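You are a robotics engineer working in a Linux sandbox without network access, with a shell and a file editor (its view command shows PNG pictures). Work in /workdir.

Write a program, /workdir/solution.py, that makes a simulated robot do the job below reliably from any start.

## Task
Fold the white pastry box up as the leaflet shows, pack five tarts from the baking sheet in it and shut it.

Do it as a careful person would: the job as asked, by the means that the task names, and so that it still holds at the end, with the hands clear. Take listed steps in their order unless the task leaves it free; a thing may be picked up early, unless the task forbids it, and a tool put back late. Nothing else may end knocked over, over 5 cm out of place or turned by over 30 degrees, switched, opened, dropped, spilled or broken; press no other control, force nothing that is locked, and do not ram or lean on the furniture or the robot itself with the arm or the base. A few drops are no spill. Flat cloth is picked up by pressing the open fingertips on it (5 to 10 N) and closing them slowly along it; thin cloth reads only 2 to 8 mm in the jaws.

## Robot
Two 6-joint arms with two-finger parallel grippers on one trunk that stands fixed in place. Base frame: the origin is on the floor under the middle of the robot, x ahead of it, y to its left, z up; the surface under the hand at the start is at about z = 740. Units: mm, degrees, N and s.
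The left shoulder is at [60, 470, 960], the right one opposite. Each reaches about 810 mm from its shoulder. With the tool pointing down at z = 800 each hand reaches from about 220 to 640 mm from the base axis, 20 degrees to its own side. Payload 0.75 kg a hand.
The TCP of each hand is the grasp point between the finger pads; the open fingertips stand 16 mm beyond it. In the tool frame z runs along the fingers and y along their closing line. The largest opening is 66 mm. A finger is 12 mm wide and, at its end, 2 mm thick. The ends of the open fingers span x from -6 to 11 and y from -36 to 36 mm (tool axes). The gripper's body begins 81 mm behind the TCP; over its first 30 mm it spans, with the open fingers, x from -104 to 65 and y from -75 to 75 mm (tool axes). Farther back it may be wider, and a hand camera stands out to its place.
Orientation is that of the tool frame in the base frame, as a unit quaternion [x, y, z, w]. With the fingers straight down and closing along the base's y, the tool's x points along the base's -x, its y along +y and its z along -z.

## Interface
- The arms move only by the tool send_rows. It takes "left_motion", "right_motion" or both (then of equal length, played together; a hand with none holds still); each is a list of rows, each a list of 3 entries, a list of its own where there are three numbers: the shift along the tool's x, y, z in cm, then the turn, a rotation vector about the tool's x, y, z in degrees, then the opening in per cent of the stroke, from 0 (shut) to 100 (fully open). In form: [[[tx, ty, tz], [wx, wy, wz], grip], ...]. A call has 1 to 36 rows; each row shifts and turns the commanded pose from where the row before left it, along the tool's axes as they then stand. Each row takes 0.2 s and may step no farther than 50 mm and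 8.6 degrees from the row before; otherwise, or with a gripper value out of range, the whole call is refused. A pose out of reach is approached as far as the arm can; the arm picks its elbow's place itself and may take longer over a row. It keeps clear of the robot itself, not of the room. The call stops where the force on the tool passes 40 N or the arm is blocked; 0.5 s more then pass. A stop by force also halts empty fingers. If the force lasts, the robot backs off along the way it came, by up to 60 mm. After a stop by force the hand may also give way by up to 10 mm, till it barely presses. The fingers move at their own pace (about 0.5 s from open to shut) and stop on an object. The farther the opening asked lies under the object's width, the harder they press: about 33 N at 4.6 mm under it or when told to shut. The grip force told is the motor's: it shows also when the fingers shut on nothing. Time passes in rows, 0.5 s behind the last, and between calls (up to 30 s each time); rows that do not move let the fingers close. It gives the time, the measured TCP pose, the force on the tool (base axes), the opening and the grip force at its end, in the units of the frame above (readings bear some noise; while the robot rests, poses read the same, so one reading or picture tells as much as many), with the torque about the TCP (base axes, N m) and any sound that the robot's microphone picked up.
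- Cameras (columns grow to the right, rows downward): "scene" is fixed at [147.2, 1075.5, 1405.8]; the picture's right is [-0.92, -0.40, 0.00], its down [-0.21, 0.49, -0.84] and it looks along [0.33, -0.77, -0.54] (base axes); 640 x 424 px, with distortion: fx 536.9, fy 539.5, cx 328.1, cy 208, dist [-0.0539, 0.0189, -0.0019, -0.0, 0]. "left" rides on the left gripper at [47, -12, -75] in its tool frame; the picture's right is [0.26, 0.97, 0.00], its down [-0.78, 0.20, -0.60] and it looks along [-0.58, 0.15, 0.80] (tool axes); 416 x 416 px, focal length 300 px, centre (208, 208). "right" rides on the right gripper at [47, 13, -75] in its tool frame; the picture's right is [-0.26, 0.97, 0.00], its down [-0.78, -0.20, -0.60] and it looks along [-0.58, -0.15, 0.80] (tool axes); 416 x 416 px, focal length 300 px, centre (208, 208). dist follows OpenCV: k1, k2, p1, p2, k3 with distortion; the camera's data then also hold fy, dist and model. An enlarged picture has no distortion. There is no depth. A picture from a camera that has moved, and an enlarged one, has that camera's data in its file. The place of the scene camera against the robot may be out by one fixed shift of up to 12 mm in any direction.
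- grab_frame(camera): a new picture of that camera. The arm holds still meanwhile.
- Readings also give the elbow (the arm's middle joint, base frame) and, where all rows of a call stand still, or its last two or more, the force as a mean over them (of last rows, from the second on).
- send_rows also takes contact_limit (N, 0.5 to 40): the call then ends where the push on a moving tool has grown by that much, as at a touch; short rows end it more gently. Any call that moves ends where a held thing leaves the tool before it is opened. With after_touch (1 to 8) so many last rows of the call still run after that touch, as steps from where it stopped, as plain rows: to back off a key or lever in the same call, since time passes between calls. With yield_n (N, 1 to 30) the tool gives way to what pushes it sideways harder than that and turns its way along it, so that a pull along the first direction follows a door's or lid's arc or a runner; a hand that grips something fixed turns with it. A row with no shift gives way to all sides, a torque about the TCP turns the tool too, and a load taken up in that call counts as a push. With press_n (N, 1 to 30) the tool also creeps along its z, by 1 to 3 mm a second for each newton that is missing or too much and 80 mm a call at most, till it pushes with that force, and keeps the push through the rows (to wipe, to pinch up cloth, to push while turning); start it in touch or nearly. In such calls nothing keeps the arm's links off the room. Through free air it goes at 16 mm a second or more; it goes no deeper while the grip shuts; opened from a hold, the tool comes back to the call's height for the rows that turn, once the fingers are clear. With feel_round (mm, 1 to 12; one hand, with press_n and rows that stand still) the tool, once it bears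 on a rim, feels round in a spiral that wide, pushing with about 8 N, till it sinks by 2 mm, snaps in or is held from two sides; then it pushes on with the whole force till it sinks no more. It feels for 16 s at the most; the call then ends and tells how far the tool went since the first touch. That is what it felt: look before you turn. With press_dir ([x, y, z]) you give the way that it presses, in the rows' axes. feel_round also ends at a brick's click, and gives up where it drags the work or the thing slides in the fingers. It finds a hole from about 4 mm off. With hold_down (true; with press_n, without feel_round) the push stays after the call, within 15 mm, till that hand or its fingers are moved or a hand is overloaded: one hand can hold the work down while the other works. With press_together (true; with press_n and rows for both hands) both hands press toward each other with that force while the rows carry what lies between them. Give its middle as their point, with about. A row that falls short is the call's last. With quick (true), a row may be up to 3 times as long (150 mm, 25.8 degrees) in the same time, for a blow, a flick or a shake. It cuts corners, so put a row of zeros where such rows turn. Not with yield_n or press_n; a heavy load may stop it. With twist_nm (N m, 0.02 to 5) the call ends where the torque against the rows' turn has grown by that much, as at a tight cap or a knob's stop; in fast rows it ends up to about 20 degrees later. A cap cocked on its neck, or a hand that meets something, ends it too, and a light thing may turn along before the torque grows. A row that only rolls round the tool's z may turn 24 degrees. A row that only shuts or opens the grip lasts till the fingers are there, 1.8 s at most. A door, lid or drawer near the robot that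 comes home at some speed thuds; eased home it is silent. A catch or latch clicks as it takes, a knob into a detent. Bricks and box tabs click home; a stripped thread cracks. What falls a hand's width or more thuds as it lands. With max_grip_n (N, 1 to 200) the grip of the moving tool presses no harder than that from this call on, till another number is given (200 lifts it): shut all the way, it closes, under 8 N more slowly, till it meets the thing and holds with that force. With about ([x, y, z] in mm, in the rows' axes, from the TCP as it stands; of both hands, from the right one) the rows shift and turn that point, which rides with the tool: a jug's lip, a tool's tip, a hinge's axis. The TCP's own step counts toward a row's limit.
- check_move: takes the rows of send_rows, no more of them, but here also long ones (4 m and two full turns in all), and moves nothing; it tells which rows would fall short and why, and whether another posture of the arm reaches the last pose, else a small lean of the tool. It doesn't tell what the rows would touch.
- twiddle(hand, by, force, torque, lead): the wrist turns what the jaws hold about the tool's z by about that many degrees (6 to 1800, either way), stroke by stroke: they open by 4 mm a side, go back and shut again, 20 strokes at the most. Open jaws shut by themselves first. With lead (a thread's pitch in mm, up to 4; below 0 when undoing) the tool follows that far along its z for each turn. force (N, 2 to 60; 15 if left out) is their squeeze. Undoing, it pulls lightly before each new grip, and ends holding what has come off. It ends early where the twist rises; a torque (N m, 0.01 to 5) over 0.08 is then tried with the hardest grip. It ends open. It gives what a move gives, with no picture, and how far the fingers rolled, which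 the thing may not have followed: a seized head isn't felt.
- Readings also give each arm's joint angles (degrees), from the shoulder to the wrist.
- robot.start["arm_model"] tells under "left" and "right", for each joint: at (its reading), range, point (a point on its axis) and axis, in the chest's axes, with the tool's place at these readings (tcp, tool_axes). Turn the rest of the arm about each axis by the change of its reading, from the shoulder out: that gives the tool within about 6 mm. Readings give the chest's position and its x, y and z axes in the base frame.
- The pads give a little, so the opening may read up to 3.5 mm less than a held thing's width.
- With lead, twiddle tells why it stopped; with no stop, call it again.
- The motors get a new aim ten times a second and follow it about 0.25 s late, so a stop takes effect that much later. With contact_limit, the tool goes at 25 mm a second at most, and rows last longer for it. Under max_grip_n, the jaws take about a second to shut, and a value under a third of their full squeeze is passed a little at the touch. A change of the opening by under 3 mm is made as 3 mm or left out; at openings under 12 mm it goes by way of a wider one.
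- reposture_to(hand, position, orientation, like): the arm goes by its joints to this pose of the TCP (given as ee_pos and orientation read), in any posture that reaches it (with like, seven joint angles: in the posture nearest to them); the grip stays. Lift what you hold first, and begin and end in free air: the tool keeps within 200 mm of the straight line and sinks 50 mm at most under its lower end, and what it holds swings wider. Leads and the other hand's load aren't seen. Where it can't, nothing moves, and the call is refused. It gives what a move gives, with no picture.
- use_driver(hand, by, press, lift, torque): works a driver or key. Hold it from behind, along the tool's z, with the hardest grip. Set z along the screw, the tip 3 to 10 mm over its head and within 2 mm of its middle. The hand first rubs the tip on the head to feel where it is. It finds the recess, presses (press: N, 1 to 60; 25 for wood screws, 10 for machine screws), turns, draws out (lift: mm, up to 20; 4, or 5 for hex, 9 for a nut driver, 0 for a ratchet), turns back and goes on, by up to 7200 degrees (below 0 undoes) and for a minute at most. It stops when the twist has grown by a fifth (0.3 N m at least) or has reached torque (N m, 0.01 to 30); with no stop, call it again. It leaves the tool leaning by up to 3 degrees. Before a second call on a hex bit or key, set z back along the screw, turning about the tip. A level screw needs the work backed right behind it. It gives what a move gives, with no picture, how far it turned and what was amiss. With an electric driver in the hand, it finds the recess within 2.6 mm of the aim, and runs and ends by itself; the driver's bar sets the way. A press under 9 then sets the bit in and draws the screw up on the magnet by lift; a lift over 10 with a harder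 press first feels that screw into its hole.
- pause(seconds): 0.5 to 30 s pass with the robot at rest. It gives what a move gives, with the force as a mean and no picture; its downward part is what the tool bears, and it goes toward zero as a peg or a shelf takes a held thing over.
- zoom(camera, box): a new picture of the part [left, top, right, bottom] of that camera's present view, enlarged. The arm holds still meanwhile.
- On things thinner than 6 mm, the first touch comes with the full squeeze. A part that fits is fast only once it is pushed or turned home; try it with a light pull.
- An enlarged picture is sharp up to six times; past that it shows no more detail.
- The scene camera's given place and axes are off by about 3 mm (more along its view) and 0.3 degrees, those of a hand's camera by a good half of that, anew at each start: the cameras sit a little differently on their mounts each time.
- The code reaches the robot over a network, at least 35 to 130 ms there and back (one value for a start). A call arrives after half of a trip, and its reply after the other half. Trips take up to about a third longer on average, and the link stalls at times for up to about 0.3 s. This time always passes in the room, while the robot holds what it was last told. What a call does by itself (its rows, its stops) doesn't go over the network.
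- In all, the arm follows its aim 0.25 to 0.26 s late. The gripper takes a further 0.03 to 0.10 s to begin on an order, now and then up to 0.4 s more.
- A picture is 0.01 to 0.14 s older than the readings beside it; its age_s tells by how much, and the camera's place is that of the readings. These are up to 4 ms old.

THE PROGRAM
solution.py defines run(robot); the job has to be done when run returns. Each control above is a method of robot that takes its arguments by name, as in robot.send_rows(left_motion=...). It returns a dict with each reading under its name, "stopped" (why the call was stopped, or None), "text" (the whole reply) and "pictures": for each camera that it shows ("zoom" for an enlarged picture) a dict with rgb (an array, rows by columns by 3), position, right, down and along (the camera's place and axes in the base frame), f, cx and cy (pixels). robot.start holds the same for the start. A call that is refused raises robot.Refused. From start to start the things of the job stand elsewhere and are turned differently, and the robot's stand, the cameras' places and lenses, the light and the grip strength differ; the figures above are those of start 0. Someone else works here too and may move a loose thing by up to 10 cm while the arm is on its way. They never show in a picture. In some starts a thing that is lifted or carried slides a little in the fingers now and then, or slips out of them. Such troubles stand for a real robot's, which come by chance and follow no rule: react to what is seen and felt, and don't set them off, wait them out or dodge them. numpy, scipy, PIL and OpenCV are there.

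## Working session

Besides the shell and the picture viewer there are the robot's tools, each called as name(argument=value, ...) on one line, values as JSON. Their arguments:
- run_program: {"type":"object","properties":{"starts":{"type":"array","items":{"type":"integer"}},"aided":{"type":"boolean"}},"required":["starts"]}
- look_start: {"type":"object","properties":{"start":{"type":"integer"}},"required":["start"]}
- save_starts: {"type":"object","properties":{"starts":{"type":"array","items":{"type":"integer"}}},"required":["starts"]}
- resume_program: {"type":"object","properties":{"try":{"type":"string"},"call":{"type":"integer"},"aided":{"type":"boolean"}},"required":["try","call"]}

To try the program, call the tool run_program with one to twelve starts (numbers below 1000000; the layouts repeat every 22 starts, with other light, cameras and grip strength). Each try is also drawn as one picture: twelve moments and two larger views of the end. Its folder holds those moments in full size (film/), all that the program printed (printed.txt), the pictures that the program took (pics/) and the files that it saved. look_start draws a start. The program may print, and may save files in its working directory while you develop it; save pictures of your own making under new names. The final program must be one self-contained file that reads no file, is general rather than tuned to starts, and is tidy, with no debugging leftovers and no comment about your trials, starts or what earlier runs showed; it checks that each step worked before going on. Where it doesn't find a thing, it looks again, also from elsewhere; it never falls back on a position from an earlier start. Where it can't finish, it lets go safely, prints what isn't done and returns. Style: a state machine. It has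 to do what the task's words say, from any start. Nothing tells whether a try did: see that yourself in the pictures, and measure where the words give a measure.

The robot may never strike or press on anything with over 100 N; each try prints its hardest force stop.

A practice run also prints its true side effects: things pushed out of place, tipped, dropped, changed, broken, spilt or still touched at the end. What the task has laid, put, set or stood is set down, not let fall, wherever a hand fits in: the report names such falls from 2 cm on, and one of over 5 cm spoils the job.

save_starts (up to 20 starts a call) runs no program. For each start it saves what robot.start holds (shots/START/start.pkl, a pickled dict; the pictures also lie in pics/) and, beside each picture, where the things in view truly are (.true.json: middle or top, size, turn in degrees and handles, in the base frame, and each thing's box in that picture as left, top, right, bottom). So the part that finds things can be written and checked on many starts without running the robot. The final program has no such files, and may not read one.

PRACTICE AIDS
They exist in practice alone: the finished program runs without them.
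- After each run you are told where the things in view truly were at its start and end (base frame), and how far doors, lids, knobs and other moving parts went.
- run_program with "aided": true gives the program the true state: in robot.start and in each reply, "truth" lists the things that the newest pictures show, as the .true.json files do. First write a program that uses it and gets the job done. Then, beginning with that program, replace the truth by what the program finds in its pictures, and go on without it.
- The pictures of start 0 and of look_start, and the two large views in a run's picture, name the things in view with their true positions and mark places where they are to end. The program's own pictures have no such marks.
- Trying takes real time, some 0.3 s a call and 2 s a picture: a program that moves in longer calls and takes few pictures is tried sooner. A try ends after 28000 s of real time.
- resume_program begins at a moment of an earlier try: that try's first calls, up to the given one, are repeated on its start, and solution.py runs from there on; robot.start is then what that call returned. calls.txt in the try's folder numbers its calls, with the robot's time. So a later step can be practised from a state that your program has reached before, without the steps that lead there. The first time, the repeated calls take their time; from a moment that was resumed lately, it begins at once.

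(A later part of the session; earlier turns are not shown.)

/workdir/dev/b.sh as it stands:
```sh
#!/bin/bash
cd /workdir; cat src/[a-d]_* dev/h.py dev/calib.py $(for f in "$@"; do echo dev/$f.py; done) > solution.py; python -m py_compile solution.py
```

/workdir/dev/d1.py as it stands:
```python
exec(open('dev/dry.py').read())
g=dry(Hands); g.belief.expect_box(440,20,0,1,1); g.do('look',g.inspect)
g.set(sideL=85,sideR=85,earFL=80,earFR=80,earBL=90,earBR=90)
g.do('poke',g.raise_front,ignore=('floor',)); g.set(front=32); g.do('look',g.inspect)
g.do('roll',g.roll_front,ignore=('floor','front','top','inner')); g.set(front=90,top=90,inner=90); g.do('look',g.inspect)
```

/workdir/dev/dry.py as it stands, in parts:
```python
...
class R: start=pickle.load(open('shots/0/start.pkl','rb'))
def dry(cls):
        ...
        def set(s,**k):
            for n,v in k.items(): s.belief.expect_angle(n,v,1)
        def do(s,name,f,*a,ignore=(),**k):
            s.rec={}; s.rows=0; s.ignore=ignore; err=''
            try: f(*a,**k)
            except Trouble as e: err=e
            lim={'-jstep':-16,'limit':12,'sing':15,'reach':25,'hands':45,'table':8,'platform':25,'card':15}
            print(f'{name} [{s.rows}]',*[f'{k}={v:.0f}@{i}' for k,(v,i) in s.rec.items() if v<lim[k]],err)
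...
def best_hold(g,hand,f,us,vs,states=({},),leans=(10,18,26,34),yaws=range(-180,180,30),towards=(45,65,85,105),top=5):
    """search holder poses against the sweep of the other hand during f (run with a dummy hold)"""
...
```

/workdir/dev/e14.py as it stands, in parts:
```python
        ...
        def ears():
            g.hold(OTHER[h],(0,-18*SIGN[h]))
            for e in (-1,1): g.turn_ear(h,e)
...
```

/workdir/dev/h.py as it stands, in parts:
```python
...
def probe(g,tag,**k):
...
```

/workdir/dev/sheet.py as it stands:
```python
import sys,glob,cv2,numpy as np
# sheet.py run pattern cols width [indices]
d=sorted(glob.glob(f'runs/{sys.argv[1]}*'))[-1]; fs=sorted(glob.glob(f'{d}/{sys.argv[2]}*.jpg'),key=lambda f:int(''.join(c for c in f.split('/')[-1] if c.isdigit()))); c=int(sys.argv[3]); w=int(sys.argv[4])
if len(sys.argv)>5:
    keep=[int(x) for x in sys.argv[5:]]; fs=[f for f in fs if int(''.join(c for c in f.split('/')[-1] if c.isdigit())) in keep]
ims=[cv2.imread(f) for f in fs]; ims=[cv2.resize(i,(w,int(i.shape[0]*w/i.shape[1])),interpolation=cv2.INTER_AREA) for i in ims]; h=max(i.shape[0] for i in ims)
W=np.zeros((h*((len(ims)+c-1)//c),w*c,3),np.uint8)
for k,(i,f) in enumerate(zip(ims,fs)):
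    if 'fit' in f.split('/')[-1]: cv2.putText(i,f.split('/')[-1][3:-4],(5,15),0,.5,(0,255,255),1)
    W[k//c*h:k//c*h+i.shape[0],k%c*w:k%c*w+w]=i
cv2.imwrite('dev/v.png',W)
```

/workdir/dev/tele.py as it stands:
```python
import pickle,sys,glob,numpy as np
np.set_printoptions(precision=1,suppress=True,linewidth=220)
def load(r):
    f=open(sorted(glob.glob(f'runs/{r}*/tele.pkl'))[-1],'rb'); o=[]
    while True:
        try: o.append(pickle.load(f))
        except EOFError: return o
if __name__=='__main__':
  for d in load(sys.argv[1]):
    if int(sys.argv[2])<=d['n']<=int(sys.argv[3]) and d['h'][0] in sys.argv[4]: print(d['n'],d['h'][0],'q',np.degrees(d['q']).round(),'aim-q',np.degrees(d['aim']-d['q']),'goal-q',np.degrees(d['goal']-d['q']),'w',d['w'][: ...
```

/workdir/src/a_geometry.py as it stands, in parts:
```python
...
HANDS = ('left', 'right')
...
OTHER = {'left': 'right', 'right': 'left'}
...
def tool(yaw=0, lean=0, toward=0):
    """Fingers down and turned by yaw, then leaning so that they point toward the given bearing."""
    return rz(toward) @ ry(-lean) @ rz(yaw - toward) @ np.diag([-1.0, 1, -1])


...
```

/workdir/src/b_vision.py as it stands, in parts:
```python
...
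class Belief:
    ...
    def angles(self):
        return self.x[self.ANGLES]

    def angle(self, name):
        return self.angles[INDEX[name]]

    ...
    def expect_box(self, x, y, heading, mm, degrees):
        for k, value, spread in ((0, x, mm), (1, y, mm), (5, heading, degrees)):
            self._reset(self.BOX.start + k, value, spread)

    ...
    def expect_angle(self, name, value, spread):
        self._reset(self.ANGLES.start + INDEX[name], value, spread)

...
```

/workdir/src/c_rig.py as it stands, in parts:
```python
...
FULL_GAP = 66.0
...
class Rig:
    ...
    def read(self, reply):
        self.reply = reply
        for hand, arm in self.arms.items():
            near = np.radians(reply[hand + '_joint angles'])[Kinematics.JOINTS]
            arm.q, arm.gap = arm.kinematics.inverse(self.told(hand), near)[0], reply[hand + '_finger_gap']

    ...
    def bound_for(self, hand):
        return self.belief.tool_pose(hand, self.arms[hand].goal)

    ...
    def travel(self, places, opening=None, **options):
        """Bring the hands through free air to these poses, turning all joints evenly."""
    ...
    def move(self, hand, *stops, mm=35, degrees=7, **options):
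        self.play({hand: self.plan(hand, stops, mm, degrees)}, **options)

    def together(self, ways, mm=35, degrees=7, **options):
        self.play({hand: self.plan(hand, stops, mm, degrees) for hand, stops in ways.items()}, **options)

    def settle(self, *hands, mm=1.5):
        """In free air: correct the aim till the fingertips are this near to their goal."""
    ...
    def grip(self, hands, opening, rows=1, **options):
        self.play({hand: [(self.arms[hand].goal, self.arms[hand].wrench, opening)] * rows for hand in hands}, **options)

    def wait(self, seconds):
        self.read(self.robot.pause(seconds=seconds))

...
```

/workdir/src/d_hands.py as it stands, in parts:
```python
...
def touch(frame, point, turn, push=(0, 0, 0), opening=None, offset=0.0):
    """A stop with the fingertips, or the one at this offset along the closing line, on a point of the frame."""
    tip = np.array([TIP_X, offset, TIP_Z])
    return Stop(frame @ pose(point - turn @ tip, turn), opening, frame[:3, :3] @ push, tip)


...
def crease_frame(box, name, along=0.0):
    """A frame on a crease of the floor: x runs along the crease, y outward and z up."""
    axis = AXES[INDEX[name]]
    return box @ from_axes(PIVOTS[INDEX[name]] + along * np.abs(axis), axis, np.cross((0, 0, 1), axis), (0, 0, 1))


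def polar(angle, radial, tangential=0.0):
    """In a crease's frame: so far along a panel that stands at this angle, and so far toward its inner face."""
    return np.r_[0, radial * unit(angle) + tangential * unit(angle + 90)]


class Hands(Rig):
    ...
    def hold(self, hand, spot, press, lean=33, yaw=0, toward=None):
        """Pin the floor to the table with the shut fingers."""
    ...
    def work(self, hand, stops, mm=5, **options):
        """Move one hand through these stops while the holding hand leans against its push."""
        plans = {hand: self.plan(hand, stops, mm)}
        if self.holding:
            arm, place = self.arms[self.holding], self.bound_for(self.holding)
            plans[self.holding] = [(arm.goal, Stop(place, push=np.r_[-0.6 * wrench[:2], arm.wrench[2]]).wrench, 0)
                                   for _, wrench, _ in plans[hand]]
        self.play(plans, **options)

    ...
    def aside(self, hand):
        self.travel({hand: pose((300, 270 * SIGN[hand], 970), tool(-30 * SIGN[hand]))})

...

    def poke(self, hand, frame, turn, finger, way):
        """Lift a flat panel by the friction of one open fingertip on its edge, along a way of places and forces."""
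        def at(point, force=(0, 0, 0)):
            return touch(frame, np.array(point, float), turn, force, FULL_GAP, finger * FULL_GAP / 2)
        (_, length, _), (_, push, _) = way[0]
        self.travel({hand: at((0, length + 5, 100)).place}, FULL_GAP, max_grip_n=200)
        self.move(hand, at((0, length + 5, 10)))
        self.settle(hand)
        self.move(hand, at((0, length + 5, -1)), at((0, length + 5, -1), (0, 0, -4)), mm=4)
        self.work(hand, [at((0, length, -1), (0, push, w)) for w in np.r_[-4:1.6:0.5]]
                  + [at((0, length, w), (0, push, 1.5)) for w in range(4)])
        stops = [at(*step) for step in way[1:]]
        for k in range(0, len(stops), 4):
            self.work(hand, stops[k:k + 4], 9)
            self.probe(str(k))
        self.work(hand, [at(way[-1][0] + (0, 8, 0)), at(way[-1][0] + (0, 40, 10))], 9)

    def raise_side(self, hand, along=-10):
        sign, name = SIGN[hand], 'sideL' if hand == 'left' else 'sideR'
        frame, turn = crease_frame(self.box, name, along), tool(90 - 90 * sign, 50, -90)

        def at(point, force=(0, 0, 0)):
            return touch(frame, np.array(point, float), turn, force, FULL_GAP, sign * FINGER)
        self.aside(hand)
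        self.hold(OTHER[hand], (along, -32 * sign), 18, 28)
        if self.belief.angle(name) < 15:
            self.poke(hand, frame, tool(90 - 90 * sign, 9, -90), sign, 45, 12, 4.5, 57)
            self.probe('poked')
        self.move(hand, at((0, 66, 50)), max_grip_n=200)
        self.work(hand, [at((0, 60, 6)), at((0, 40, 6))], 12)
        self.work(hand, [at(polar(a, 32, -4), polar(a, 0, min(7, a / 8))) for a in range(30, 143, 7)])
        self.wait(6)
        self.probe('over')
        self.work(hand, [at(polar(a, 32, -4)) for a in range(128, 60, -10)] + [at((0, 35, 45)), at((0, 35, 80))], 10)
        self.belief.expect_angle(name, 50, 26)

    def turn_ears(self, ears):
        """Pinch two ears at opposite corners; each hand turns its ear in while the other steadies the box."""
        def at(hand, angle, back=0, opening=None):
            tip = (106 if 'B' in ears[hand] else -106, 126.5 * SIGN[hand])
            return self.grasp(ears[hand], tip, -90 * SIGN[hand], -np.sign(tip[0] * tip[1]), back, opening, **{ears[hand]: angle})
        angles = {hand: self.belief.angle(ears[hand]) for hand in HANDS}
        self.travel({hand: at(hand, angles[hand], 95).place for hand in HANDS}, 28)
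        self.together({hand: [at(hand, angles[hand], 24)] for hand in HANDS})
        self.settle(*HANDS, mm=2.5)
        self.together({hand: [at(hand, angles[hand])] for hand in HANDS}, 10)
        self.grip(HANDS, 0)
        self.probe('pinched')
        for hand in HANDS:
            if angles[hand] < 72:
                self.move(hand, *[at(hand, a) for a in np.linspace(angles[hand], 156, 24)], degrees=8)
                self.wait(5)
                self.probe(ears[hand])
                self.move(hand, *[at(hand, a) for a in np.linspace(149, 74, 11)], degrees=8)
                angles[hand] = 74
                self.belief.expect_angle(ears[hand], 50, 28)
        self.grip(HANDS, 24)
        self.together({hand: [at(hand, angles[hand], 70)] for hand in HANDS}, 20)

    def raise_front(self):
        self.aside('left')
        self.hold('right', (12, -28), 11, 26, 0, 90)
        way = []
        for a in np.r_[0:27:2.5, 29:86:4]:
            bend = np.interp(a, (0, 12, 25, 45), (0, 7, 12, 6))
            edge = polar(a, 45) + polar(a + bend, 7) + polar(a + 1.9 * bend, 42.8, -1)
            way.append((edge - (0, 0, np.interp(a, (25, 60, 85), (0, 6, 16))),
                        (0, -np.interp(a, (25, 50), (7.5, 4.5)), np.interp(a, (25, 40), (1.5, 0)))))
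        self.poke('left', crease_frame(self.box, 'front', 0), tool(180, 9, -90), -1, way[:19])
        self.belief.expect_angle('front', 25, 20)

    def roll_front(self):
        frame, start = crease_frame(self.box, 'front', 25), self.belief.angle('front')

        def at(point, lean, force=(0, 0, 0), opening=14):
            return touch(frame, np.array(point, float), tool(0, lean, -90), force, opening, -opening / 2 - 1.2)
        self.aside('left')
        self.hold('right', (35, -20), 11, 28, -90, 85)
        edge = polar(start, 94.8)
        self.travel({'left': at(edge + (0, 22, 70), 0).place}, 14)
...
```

resume_program(try="038_start15", call=166, aided=true)

```text
start 15: the program ran to its end; ended at 324 s after 44 calls; force stops 0; side effects: tart sheet was pushed out of place; picture: runs/044_start15/film.png
truly, at the start (base frame, mm): white pastry box middle [338.0, 277.0, 741.0], turned -87.0 degrees; tart middle [497.0, -5.0, 753.0], turned 136.0 degrees; white pastry box inside top [339.0, 277.0, 743.0], turned -87.0 degrees; tart middle [357.0, -37.0, 753.0], turned -104.0 degrees; tart middle [387.0, -121.0, 753.0], turned -64.0 degrees; tart middle [412.0, 21.0, 753.0], turned 176.0 degrees; tart middle [442.0, -63.0, 753.0], turned -144.0 degrees; baking sheet middle [413.0, -35.0, 744.0], turned 136.0 degrees; white pastry box right side middle [345.0, 156.0, 741.0], turned to 0.0 degrees (shut 90.0, open 0.0); white pastry box back wall middle [434.0, 283.0, 741.0], turned to -0.0 degrees (shut 90.0, open 0.0); white pastry box front wall middle [241.0, 272.0, 741.0], turned to -0.0 degrees (shut 90.0, open 0.0); white pastry box right back ear middle [441.0, 162.0, 741.0], turned to 0.0 degrees (shut 90.0, open 0.0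); white pastry box right front ear middle [246.0, 150.0, 741.0], turned to -0.0 degrees (shut 90.0, open 0.0); white pastry box wall top middle [215.0, 270.0, 741.0], turned to -0.0 degrees (shut 90.0, open 0.0); white pastry box inner wall middle [190.0, 269.0, 741.0], turned to 0.0 degrees (shut 90.0, open 0.0); white pastry box left side middle [330.0, 399.0, 741.0], turned to 0.0 degrees (shut 90.0, open 0.0)
truly, at the end (base frame, mm): white pastry box middle [422.0, 11.0, 742.0], turned -89.0 degrees; tart middle [480.0, -332.0, 753.0], turned 137.0 degrees; white pastry box inside top [424.0, 11.0, 743.0], turned -89.0 degrees; tart middle [340.0, -365.0, 753.0], turned -103.0 degrees; tart middle [372.0, -449.0, 753.0], turned -63.0 degrees; tart middle [394.0, -307.0, 753.0], turned 177.0 degrees; tart middle [426.0, -391.0, 753.0], turned -143.0 degrees; white pastry box right side middle [424.0, -90.0, 764.0], turned to 84.2 degrees (shut 90.0, open 0.0); white pastry box right front ear middle [345.0, -64.0, 767.0], turned to 73.6 degrees (shut 90.0, open 0.0); white pastry box left front ear middle [342.0, 85.0, 768.0], turned to 73.9 degrees (shut 90.0, open 0.0); white pastry box inner wall middle [274.0, 8.0, 746.0], turned to -0.9 degrees (shut 90.0, open 0.0); white pastry box wall top middle [300.0, 9.0, 745.0], turned to -1.3 degrees (shut 90.0, open 0.0); white pastry box right back ear middle [501.0, -64.0, 766.0], turned to 74.1 degrees (shut 90.0, open 0.0); white pastry box front wall middle [326.0, 9.0, 743.0], turned to 4.3 degrees (shut 90.0, open 0.0); white pastry box left side middle [420.0, 114.0, 764.0], turned to 80.8 degrees (shut 90.0, open 0.0); baking sheet middle [397.0, -362.0, 744.0], turned 137.0 degrees
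truly, parts that move: white pastry box right side turns from 90 (shut) to 0 (open) degrees: 0 at the start, 0 to 84.2 on the way, 84.2 at the end; white pastry box back wall turns from 90 (shut) to 0 (open) degrees: -0 at the start, -0.2 to 0.1 on the way, 0 at the end; white pastry box front wall turns from 90 (shut) to 0 (open) degrees: -0 at the start, -0 to 22.6 on the way, 4.3 at the end; white pastry box right back ear turns from 90 (shut) to 0 (open) degrees: 0 at the start, 0 to 74.1 on the way, 74.1 at the end; white pastry box right front ear turns from 90 (shut) to 0 (open) degrees: -0 at the start, -0 to 73.6 on the way, 73.6 at the end; white pastry box wall top turns from 90 (shut) to 0 (open) degrees: -0 at the start, -1.3 to 12.9 on the way, -1.3 at the end; white pastry box inner wall turns from 90 (shut) to 0 (open) degrees: 0 at the start, -0.9 to 11.6 on the way, -0.9 at the end; white pastry box left side turns from 90 (shut) to 0 (open) degrees: 0 at the start, 0 to 80.8 on the way, 80.8 at the end
```

```bash
cd /workdir; cat runs/044*/log.txt; python dev/sheet.py 044 snap 5 380
```

```text
from 038_start15 ears1 0.6
box[428.  13.   1.][424,14,1] sideL=81 sideR=84 earFL=74 earFR=74 earBL=73 earBR=74
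  2 0 [424,12,1] sideL=81 sideR=84 earFL=74 earFR=74 earBL=74 earBR=74 front=10 top=9 inner=8 l:lag[-2.4  0.9 -2.9] F[-8.  0. -6.] g66 r:lag[-0.1  3.4  2. ] F[11.  6. 11.] g0
  3 4 [424,12,1] front=23 top=13 inner=12 l:lag[-6.2  1.  -6.3] F[-7.  1. -4.] g66 r:lag[0.  3.5 2. ] F[11.  6. 10.] g0
  4 8 [422,11,1] front=4 top=-1 inner=-1 l:lag[-27.4  -9.6  -5.5] F[ 1. -1. -5.] g66 r:lag[1.9 4.  1.5] F[ 5.  1. 12.] g0
  5 12 [422,11,1] l:lag[-17.6  -7.   -2.2] F[-6. 11.  1.] g66 r:lag[1.8 3.9 1.6] F[-2. -4. 11.] g0
  6 16 [422,12,1] l:lag[-18.   -7.4  -2.3] F[-6. 12.  1.] g66 r:lag[1.8 3.8 1.7] F[ 6.  3. 11.] g0
MARK poked call 210 t=324 box[426.  10.   1.][422,11,1] sideL=81 sideR=84 earFL=74 earFR=74 earBL=74 earBR=74 front=4
```

View /workdir/dev/v.png

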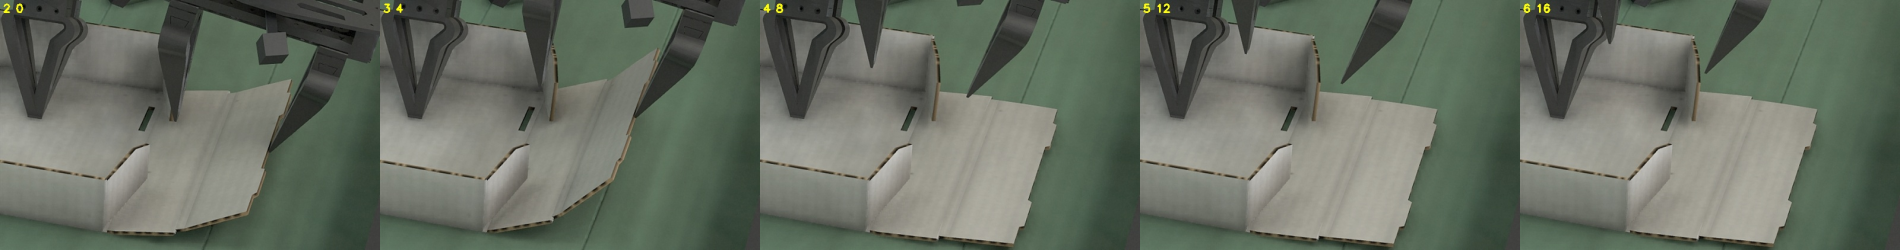

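```bash
cd /workdir; python - <<'EOF'
import cv2,numpy as np
a=[cv2.imread(f'runs/044_start15/snap00{k}.jpg') for k in (2,3)]
cv2.imwrite('dev/v.png',np.hstack([cv2.resize(i[60:330,340:600],None,fx=3,fy=3,interpolation=cv2.INTER_CUBIC) for i in a]))
EOF
python dev/tele.py 044 186 200 l
```

```text
186 l q [ 69.  43.  81. -14.  53. -23.] aim-q [-0.1 -0.2 -0.1 -0.4 -0.2  0.3] goal-q [-0.2  0.1 -0.1 -0.2 -0.   0.3] w [0. 0. 0.] F [ 0.6 -2.6  2.8] tau [ 0.2 -1.7 -1.5 -0.  -0.3  0. ]
187 l q [ 69.  43.  81. -15.  52. -22.] aim-q [-0.3 -0.3 -0.5  0.2  0.2 -0.1] goal-q [-0.1  0.  -0.2  0.5  0.4 -0.3] w [0. 0. 0.] F [-1.5  1.6  3.4] tau [ 0.2 -1.1  0.1  0.1  0.6  0. ]
188 l q [ 69.  45.  81. -15.  52. -22.] aim-q [-0.2  0.   0.1  0.1 -0.2 -0. ] goal-q [-0.  -0.1 -0.1  0.3  0.  -0.2] w [ 0.  0. -4.] F [-0.8  0.8 10.5] tau [ 0.1 -4.9 -2.1 -0.   0.3  0. ]
189 l q [ 69.  45.  80. -15.  52. -23.] aim-q [-3.  -2.5 -1.  -1.1 -0.2  0.3] goal-q [-0.  -0.   0.2  0.3  0.   0.4] w [7.5 0.1 1.5] F [-7.8 -1.6 -7.7] tau [ 4.2  4.2  2.5  1.4 -0.  -0.2]
190 l q [ 68.  42.  79. -15.  55. -24.] aim-q [-2.9 -2.2 -1.1 -0.8 -0.1  0.2] goal-q [0.1 0.3 0.  0.5 0.1 0.3] w [7.5 0.1 1.5] F [-8.1  0.5 -6.1] tau [ 3.8  3.6  2.8  1.4  0.4 -0.1]
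193 l q [ 67.  40.  77. -14.  58. -25.] aim-q [-2.5 -2.  -0.9 -0.9 -0.2  0. ] goal-q [0.5 0.5 0.3 0.4 0.1 0.1] w [7.5 0.1 1.5] F [-7.   1.3 -3.7] tau [ 3.   2.4  2.3  1.2  0.5 -0. ]
196 l q [ 63.  40.  75. -14.  60. -27.] aim-q [ 0.2 -2.1 -0.7 -0.2  0.1 -0.1] goal-q [2.8 0.3 0.4 0.9 0.4 0. ] w [6.5 0.1 0.7] F [ 0.6 -0.7 -5.1] tau [-0.   2.3  0.9  0.1 -0.4  0. ]
199 l q [ 63.  41.  72. -14.  63. -29.] aim-q [-0.2 -0.3 -0.9  0.   0.2 -0.3] goal-q [ 1.8  0.1  0.1  0.8  0.4 -0.2] w [4.6 0.1 0. ] F [-6.4 11.4  1.3] tau [-0.2  0.6  3.4  0.2  2.3 -0.1]
```

View /workdir/dev/v.png

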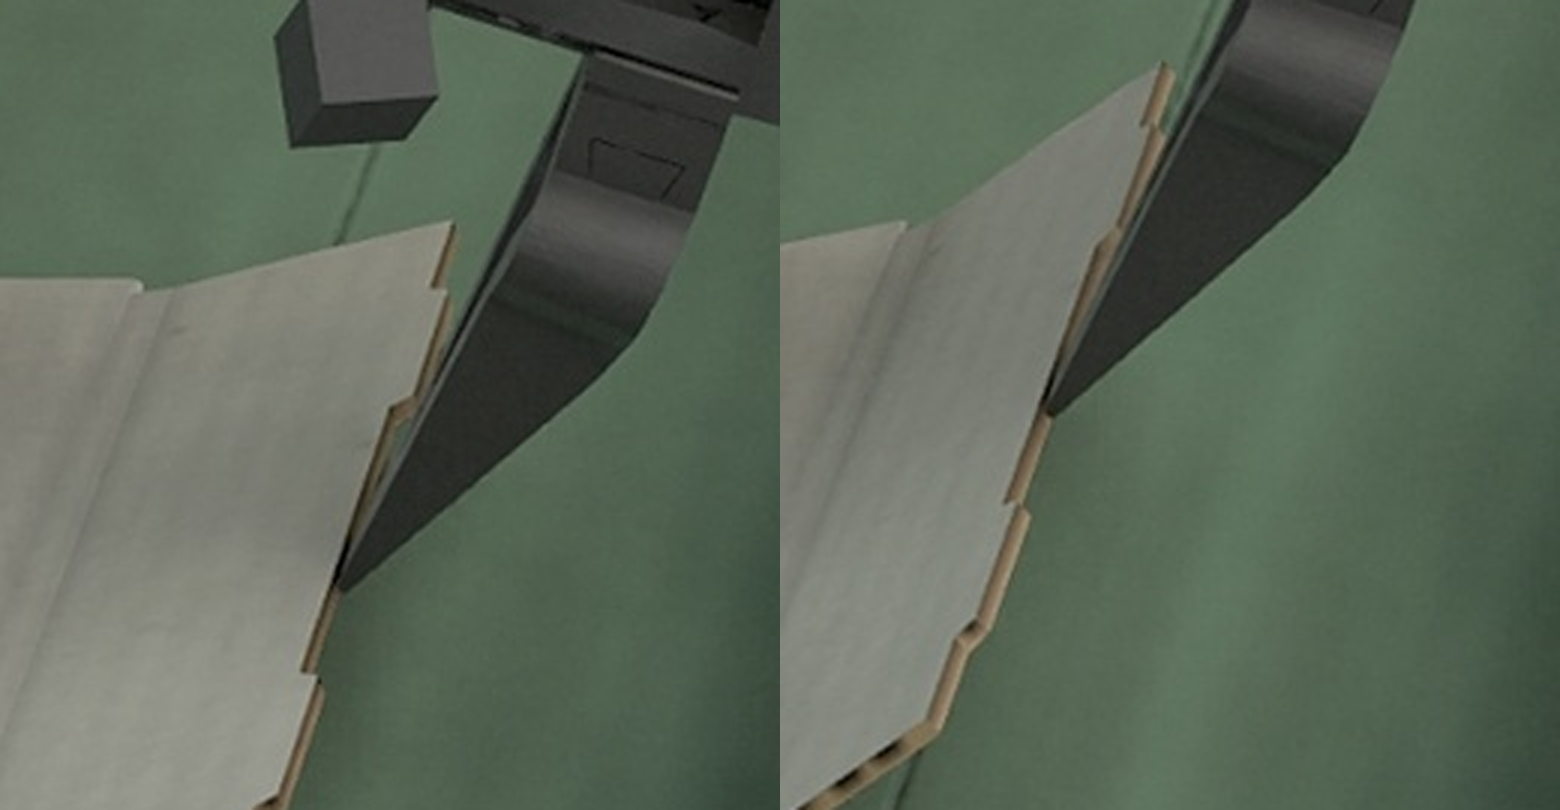

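```bash
cd /workdir; python - <<'EOF'
s=open('src/d_hands.py').read()
a=s.index("    def poke"); b=s.index("    def raise_side")
s=s[:a]+'''    def poke(self, hand, frame, turn, finger, way):
        """Lift a panel by the friction of one open fingertip on its edge, along a way of places, forces, openings."""
        def at(point, force=(0, 0, 0), opening=FULL_GAP):
            return touch(frame, np.array(point, float), turn, force, opening, finger * opening / 2)
        length, push = way[0][0][1], way[0][1][1]
        if np.linalg.norm(self.bound_for(hand)[:3, 3] - at((0, length, 0)).place[:3, 3]) > 50:
            self.travel({hand: at((0, length + 5, 100)).place}, FULL_GAP, max_grip_n=200)
        self.move(hand, at((0, length + 5, 10)))
        self.settle(hand)
        self.move(hand, at((0, length + 5, -1)), at((0, length + 5, -1), (0, 0, -4)), mm=4)
        self.work(hand, [at((0, length, -1), (0, push, w)) for w in np.r_[-4:1.6:0.5]]
                  + [at((0, length, w), (0, push, 1.5)) for w in range(3)])
        stops = [at(*step) for step in way[1:]]
        for k in range(0, len(stops), 8):
            self.work(hand, stops[k:k + 8], 9)
            self.probe(str(k))

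'''+s[b:]
a=s.index("    def raise_front"); b=s.index("    def roll_front")
s=s[:a]+'''    def raise_front(self):
        def edge(a, below=0):
            bend = np.interp(a, (0, 12, 25, 45), (0, 9, 12, 6))
            return polar(a, 45) + polar(a + bend, 7) + polar(a + 1.9 * bend, 42.8, -1) - (0, 0, below)
        self.aside('left')
        self.hold('right', (12, -28), 12, 26, 0, 90)
        frame, turn = crease_frame(self.box, 'front', 0), tool(180, 9, -90)
        self.poke('left', frame, turn, -1, [(edge(a), (0, -9.5, 0)) for a in np.r_[0:23:1.5]]
                  + [(edge(a), (0, -a / 2.5, 0)) for a in (18, 14, 10)] + [((0, 100, 14), (0, 0, 0))])
        self.poke('left', frame, turn, -1,
                  [(edge(a, np.interp(a, (0, 3, 50, 85), (0, 5, 8, 16))),
                    (0, -np.interp(a, (25, 50), (6.5, 4)), np.interp(a, (25, 40), (1.5, 0))),
                    np.interp(a, (30, 70), (FULL_GAP, 24))) for a in np.r_[0, 4:28:2.5, 29:90:4]])
        self.wait(3)
        self.probe('up')
        self.work('left', [touch(frame, point, turn, (0, 0, 0), 24, -12) for point in (edge(70, 14), edge(50, 10), edge(45, 0) + (0, 10, 10))], 12)
        self.belief.expect_angle('front', 35, 20)

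'''+s[b:]
open('src/d_hands.py','w').write(s)
EOF
python dev/d1.py; dev/b.sh e22
```

```text
look [14] 
poke [157] hands=16@134b[-11 -13 143]l[-11 54 -39]r[ 25  75 -103] 
look [21] 
roll [130] hands=24@95b[ 4 -17 132]l[ 44 -63 -48]r[ 65 -26 -98] card=2@118learFL 
look [30] 
```

```bash
cd /workdir; sed -i "s/crease_frame(self.box, 'front', 0), tool(180, 9, -90)/crease_frame(self.box, 'front', 15), tool(180, 9, -90)/" src/d_hands.py; cat > dev/d2.py <<'EOF'
exec(open('dev/dry.py').read())
g=dry(Hands); g.belief.expect_box(430,10,0,1,1); g.do('look',g.inspect)
g.set(sideL=85,sideR=85,earFL=80,earFR=80,earBL=80,earBR=80)
best_hold(g,'right',g.raise_front,(0,12,25),(-30,-15),leans=(22,30),towards=(65,85,105),top=8)
EOF
time python dev/d2.py
```

```text
look [14] 
    38.5 12 -15 30 -90 105 hand 39 card 18 lim 13
    36.8 25 -15 30 -90 85 hand 37 card 17 lim 17
    36.1 12 -30 22 0 105 hand 36 card 20 lim 14
    35.0 0 -30 22 0 105 hand 35 card 20 lim 16
    34.8 25 -30 22 0 85 hand 35 card 16 lim 17
    34.8 0 -15 30 -90 105 hand 35 card 18 lim 15
    33.9 25 -15 30 0 85 hand 39 card 14 lim 17
    33.5 25 -15 22 -30 105 hand 33 card 19 lim 9
real	0m9.002s
user	0m9.153s
sys	0m0.048s
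```

```bash
cd /workdir; sed -i "s/self.hold('right', (12, -28), 12, 26, 0, 90)/self.hold('right', (14, -18), 12, 28, -90, 100)/" src/d_hands.py; python dev/d1.py; dev/b.sh e22
```

```text
look [14] 
poke [169] hands=27@146b[ -1 -15 135]l[-28 62 -30]r[ 65 -26 -98] 
look [33] 
roll [130] hands=24@95b[ 4 -17 132]l[ 44 -63 -48]r[ 65 -26 -98] card=2@118learFL 
look [30] 
```

resume_program(try="038_start15", call=166, aided=true)

```text
start 15: the program ran to its end; ended at 401 s after 116 calls; force stops 0; side effects: tart sheet was pushed out of place; picture: runs/045_start15/film.png
truly, at the start (base frame, mm): white pastry box middle [338.0, 277.0, 741.0], turned -87.0 degrees; tart middle [497.0, -5.0, 753.0], turned 136.0 degrees; white pastry box inside top [339.0, 277.0, 743.0], turned -87.0 degrees; tart middle [357.0, -37.0, 753.0], turned -104.0 degrees; tart middle [387.0, -121.0, 753.0], turned -64.0 degrees; tart middle [412.0, 21.0, 753.0], turned 176.0 degrees; tart middle [442.0, -63.0, 753.0], turned -144.0 degrees; baking sheet middle [413.0, -35.0, 744.0], turned 136.0 degrees; white pastry box right side middle [345.0, 156.0, 741.0], turned to 0.0 degrees (shut 90.0, open 0.0); white pastry box back wall middle [434.0, 283.0, 741.0], turned to -0.0 degrees (shut 90.0, open 0.0); white pastry box front wall middle [241.0, 272.0, 741.0], turned to -0.0 degrees (shut 90.0, open 0.0); white pastry box right back ear middle [441.0, 162.0, 741.0], turned to 0.0 degrees (shut 90.0, open 0.0); white pastry box right front ear middle [246.0, 150.0, 741.0], turned to -0.0 degrees (shut 90.0, open 0.0); white pastry box wall top middle [215.0, 270.0, 741.0], turned to -0.0 degrees (shut 90.0, open 0.0); white pastry box inner wall middle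 [190.0, 269.0, 741.0], turned to 0.0 degrees (shut 90.0, open 0.0); white pastry box left side middle [330.0, 399.0, 741.0], turned to 0.0 degrees (shut 90.0, open 0.0)
truly, at the end (base frame, mm): white pastry box middle [545.0, -6.0, 742.0], turned -99.0 degrees; tart middle [480.0, -332.0, 753.0], turned 137.0 degrees; white pastry box inside top [546.0, -6.0, 743.0], turned -99.0 degrees; tart middle [340.0, -365.0, 753.0], turned -103.0 degrees; tart middle [372.0, -449.0, 753.0], turned -63.0 degrees; tart middle [394.0, -307.0, 753.0], turned 177.0 degrees; tart middle [426.0, -391.0, 753.0], turned -143.0 degrees; white pastry box right front ear middle [464.0, -69.0, 769.0], turned to 90.0 degrees (shut 90.0, open 0.0); white pastry box right side middle [529.0, -108.0, 764.0], turned to 80.2 degrees (shut 90.0, open 0.0); white pastry box inner wall middle [418.0, 13.0, 792.0], turned to 0.0 degrees (shut 90.0, open 0.0); white pastry box wall top middle [435.0, 11.0, 774.0], turned to 5.5 degrees (shut 90.0, open 0.0); white pastry box front wall middle [454.0, 8.0, 756.0], turned to 40.9 degrees (shut 90.0, open 0.0); white pastry box right back ear middle [610.0, -95.0, 768.0], turned to 74.1 degrees (shut 90.0, open 0.0); white pastry box left front ear middle [486.0, 79.0, 769.0], turned to 90.9 degrees (shut 90.0, open 0.0); baking sheet middle [397.0, -362.0, 744.0], turned 137.0 degrees; white pastry box back wall middle [640.0, -20.0, 742.0], turned to -0.0 degrees (shut 90.0, open 0.0)
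truly, parts that move: white pastry box right side turns from 90 (shut) to 0 (open) degrees: 0 at the start, 0 to 84.2 on the way, 80.2 at the end; white pastry box back wall turns from 90 (shut) to 0 (open) degrees: -0 at the start, -0.2 to 0.2 on the way, -0 at the end; white pastry box front wall turns from 90 (shut) to 0 (open) degrees: -0 at the start, -0 to 93.5 on the way, 40.9 at the end; white pastry box right back ear turns from 90 (shut) to 0 (open) degrees: 0 at the start, 0 to 74.1 on the way, 74.1 at the end; white pastry box right front ear turns from 90 (shut) to 0 (open) degrees: -0 at the start, -0 to 113.6 on the way, 90 at the end; white pastry box wall top turns from 90 (shut) to 0 (open) degrees: -0 at the start, -0 to 19.4 on the way, 5.5 at the end; white pastry box inner wall turns from 90 (shut) to 0 (open) degrees: 0 at the start, -1.5 to 11.3 on the way, 0 at the end; white pastry box left side turns from 90 (shut) to 0 (open) degrees: 0 at the start, 0 to 80.8 on the way, 78.8 at the end
```

```bash
cd /workdir; cat runs/045*/log.txt; python dev/sheet.py 045 snap 5 380
```

```text
from 038_start15 ears1 0.6
box[429.  14.   1.][425,14,1] sideL=81 sideR=84 earFL=74 earFR=74 earBL=73 earBR=74
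  2 0 [424,13,1] sideL=81 sideR=84 earFL=74 earFR=74 earBL=74 earBR=74 front=12 top=12 inner=11 l:lag[-2.   0.  -1.2] F[-10.   1.  -6.] g66 r:lag[3.1 2.7 0.2] F[ 3. -2. 15.] g0
  3 8 [424,13,1] front=0 top=3 inner=-2 l:lag[-23.   -8.5  -1.8] F[-0. -2.  2.] g66 r:lag[3.2 2.6 0.2] F[ 9.  4. 13.] g0
  4 16 [425,13,1] l:lag[ 0.4 -0.1  0.6] F[ 1. -2.  3.] g66 r:lag[2.9 2.3 0.2] F[-3. -3.  6.] g0
  5 0 [426,12,1] front=18 top=19 inner=11 l:lag[-5.   1.5 -5.1] F[-6.  2. -5.] g66 r:lag[1.4 3.7 0.2] F[ 4.  0. 12.] g0
  6 8 [426,12,1] sideR=81 earFL=77 earFR=78 front=45 top=16 inner=9 l:lag[-7.5  0.4 -3.7] F[-2. -3. -6.] g47 r:lag[1.3 3.5 0.2] F[ 4.  1. 11.] g0
  7 16 [426,12,1] earFL=87 earFR=88 front=80 l:lag[-8.6 -0.3 -4.1] F[-8. 11.  2.] g25 r:lag[1.3 3.4 0.1] F[-4. -6. 10.] g0
  8 24 [426,12,1] earFL=90 front=89 l:lag[-7.2 -0.3 -4.1] F[-10.  11.   2.] g25 r:lag[1.2 3.4 0.1] F[-4. -5. 11.] g0
  9 up [426,12,1] earFR=90 l:lag[-7.5 -0.3 -4.1] F[-9.  9.  3.] g26 r:lag[1.3 3.4 0.1] F[-2. -4. 11.] g0
MARK poked call 222 t=346 box[429.   8.   2.][426,10,1] sideL=79 sideR=81(seen 84) earFL=90(seen 74) earFR=90(seen 74) earBL=74 earBR=74 front=48 top=7(seen 0)
  11 up [426,10,1] top=10 inner=3 l:lag[-7.4 -0.9  0.2] F[-7.  8. -0.] g14 r:lag[ 0.6 -0.5  0.2] F[ 7.  5. 15.] g0
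  12 x[-2.  1.  2.] [426,10,1] earFL=98 earFR=99 front=92 top=15 inner=7 l:lag[-11.5  -3.8   2.9] F[-9. 10.  3.] g13 r:lag[ 1.  -0.5  0.1] F[ 8.  4. 14.] g0
  13 x[-3.  1.  4.] [426,10,1] earFL=103 earFR=105 l:lag[-1.5 -3.2  4.5] F[-9. 11.  3.] g13 r:lag[ 1.4 -0.5 -0. ] F[ 1.  2. 11.] g0
  14 x[-1.  0.  4.] [426,10,1] earFL=107 earFR=109 top=18 l:lag[ 6.9 -0.3  3. ] F[-10.  11.   5.] g20 r:lag[ 1.3 -0.6  0.1] F[-4. -3.  8.] g0
  15 x[1. 0. 4.] [429,8,1] earFR=114 l:lag[14.3  5.9  0.4] F[-9. 11.  9.] g29 r:lag[-1.4  1.7  0.2] F[8. 6. 6.] g0
  16 alone [501,-3,-6] earFL=91 earFR=90 front=57 top=7 inner=2 l:lag[7.5 1.9 5.5] F[-6.  8.  2.] g30 r:lag[-2.5 -0.4 -1.6] F[12.  6. -4.] g0
  17 x[0. 0. 4.] [529,-3,-8] front=42 l:lag[ 5.  -3.3 11.6] F[ 1. -3.  3.] g38 r:lag[-1.3  0.3 -2.6] F[10.  6. -4.] g0
  18 x[ 1. -0.  7.] [537,-4,-9] l:lag[ 2.8 -4.   7.4] F[-3.  5.  4.] g44 r:lag[-1.2  0.4 -2.8] F[10.  6. -3.] g0
  19 x[ 1. -1. 10.] [542,-5,-9] l:lag[ 3.9 -3.9  8.9] F[-3.  4.  3.] g41 r:lag[-1.2  0.4 -2.9] F[10.  6. -3.] g0
  20 x[ 0. -0. 12.] [545,-6,-9] l:lag[-1.  -1.8  4.6] F[ 2. -4.  3.] g38 r:lag[-1.1  0.5 -3.1] F[ 9.  5. -3.] g0
  21 x[-0.  0. 12.] [545,-6,-9] l:lag[-1.3  0.4  0.5] F[ 1. -1.  2.] g32 r:lag[-1.2  0.5 -3.3] F[ 8.  5. -4.] g0
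  22 x[-0.  0. 11.] [545,-6,-9] l:lag[-3.2  0.3 -3.7] F[ 2. -2.  2.] g26 r:lag[-1.1  0.6 -3.4] F[ 8.  5. -4.] g0
  23 x[-1.  0.  9.] [545,-6,-9] l:lag[-2.4  2.3 -4.7] F[  9. -14.  -5.] g20 r:lag[-1.1  0.6 -3.6] F[ 8.  5. -3.] g0
  24 squeezed [545,-6,-9] l:lag[-1.1 -0.5  0.2] F[ 1. -1.  3.] g0 r:lag[-0.9  0.4 -3.8] F[ 7.  4. -4.] g0
   survey 25: 0 of 3 fit
   survey 26: 0 of 3 fit
Traceback (most recent call last):
  File "solution.py", line 1074, in run
    try: f(robot)
         ~^^^^^^^
  File "solution.py", line 1120, in run
    if g.belief.angle('front')>15: step(g,'rolled',g.roll_front)
                                   ~~~~^^^^^^^^^^^^^^^^^^^^^^^^^
  File "solution.py", line 1071, in step
    g.inspect(*look); mark(g,name)
    ~~~~~~~~~^^^^^^^
  File "solution.py", line 809, in inspect
    raise Trouble('the box is not in sight')
<run_path>.Trouble: the box is not in sight
```

View /workdir/dev/v.png

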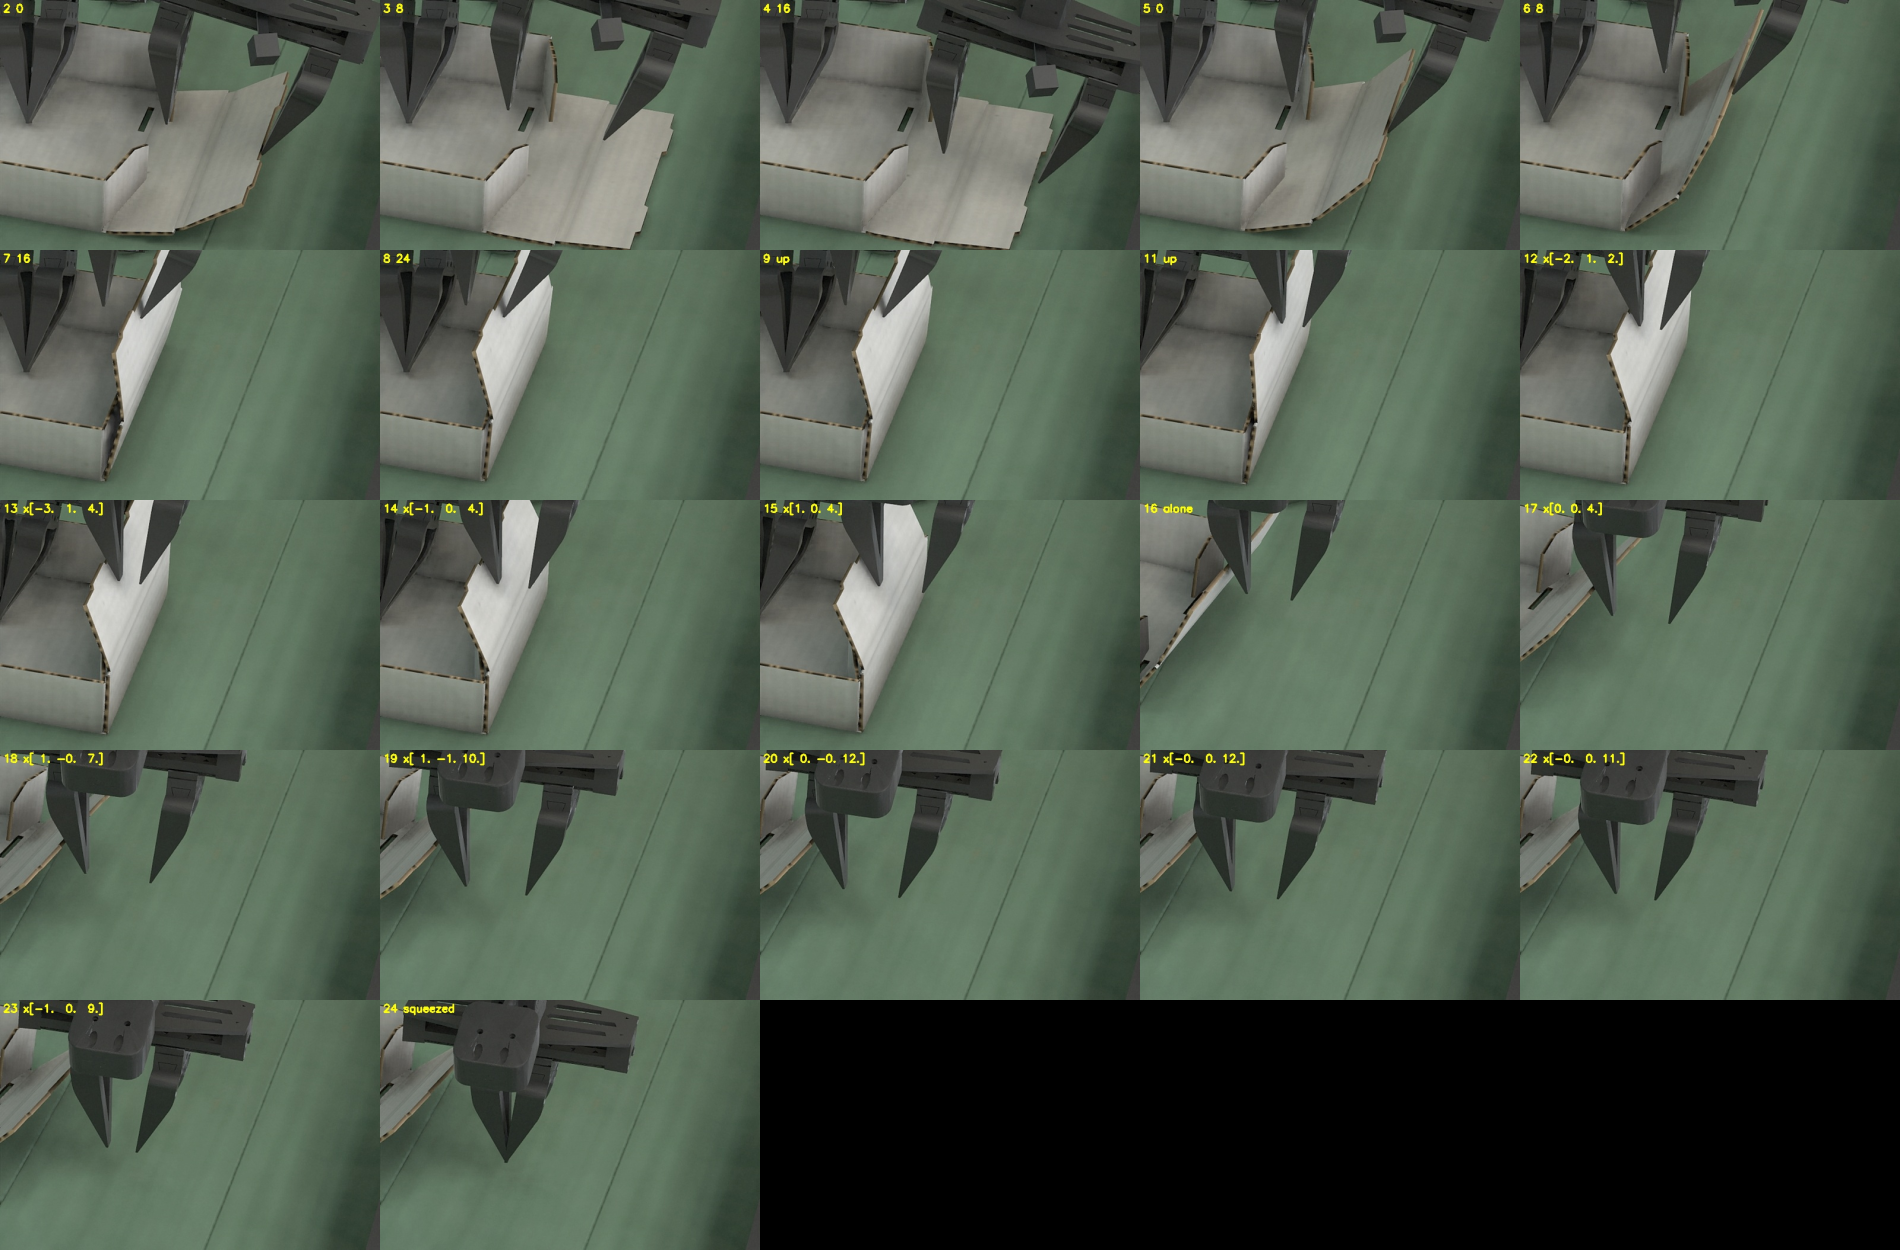

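```bash
cd /workdir
python - <<'EOF'
s=open('src/d_hands.py').read()
a=s.index("        self.aside(hand)\n        self.hold(OTHER"); b=s.index("    def turn_ears")
s=s[:a]+'''        self.aside(hand)
        self.hold(OTHER[hand], (along, -32 * sign), 16, 28)
        if self.belief.angle(name) < 15:
            self.poke(hand, frame, tool(90 - 90 * sign, 9, -90), sign,
                      [(polar(a, 45, -1), (0, np.interp(a, (25, 60), (-14, -9)), np.interp(a, (0, 25, 50), (1.5, 2, 0))))
                       for a in np.r_[0, 5:19:3, 22:58:5]] + [(polar(57, 51), (0, 0, 0)), (polar(47, 63), (0, 0, 0))])
        self.move(hand, at((0, 66, 50)), max_grip_n=200)
        self.work(hand, [at((0, 60, 6)), at((0, 40, 6))], 12)
        self.work(hand, [at(polar(a, 33, -4), polar(a, 0, np.interp(a, (30, 60, 130, 156), (3, 6, 6, 14))))
                         for a in range(30, 157, 7)])
        self.wait(6)
        self.probe('over')
        self.work(hand, [at(polar(a, 33, -4)) for a in range(138, 70, -10)] + [at((0, 35, 45)), at((0, 35, 80))], 10)
        self.belief.expect_angle(name, 60, 24)

'''+s[b:]
s=s.replace("-0.6 * wrench[:2]","-0.65 * wrench[:2]")
a=s.index("        for hand in HANDS:\n            if angles[hand] < 72:"); b=s.index("    def raise_front")
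s=s[:a]+'''        for hand in HANDS:
            self.move(hand, *[at(hand, a) for a in np.linspace(angles[hand], 160, 24)], degrees=8)
            self.wait(5)
            self.probe(ears[hand])
            self.move(hand, *[at(hand, a) for a in np.linspace(153, 94, 9)], degrees=8)
            self.belief.expect_angle(ears[hand], 70, 24)
        self.grip(HANDS, 24)
        self.together({hand: [at(hand, 94, 70)] for hand in HANDS}, 20)

'''+s[b:]
open('src/d_hands.py','w').write(s)
EOF
cat dev/e18.py dev/e19.py; cat > dev/d1.py <<'EOF'
exec(open('dev/dry.py').read())
g=dry(Hands); g.belief.expect_box(375,32,0,1,1); g.do('look',g.inspect)
g.do('L',g.raise_side,'left',ignore=('floor','sideL')); g.set(sideL=86); g.do('look',g.inspect)
g.do('R',g.raise_side,'right',ignore=('floor','sideR')); g.set(sideR=86); g.do('look',g.inspect)
g.do('e1',g.turn_ears,dict(left='earBL',right='earFR'),ignore=('earBL','earFR')); g.set(earBL=92,earFR=92); g.do('look',g.inspect)
g.do('e2',g.turn_ears,dict(left='earFL',right='earBR'),ignore=('earFL','earBR')); g.set(earFL=92,earBR=92); g.do('look',g.inspect)
EOF
python dev/d1.py
```

```text
@guarded
def run(robot):
    g=restore(robot,which(robot,'032','cal'),'cal')
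    for h in HANDS: step(g,'side'+h[0].upper(),g.raise_side,h)
    for h in HANDS:
        def f():
            g.hold(OTHER[h],(0,-18*SIGN[h]))
            for e in (-1,1): g.turn_ear(h,e)
        step(g,'ears'+h[0].upper(),f)
@guarded
def run(robot):
    g=restore(robot,which(robot,'037','sideR'),'sideR'); g.belief.expect_angle('sideR',50,26)
    for n in ('earFL','earFR','earBL','earBR'): g.belief.expect_angle(n,-8,8)
    g.inspect(); log(bstr(g))
    for k,e in enumerate((dict(left='earFL',right='earBR'),dict(left='earBL',right='earFR'))): step(g,f'ears{k}',g.turn_ears,e)
look [14] 
L [163] -jstep=-17@86l 
look [23] 
R [161] -jstep=-18@84r card=11@22lsideL 
look [22] card=13@1lsideL 
e1 [139] hands=2@96b[ 39 -11 162]l[ -86 -23 -110]r[-110 -15 -112] card=6@100rsideR 
look [14] hands=40@1b[-38 31 220]l[ -54 -103 -101]r[-110 -23 -97] 
e2 [150] limit=9@94rj1 hands=2@107b[-39 -11 162]l[ -86  23 -110]r[-110  15 -112] card=6@53lsideL 
look [13] hands=40@1b[ -8 -58 220]l[-139  51 -95]r[ -25  75 -103] 
```

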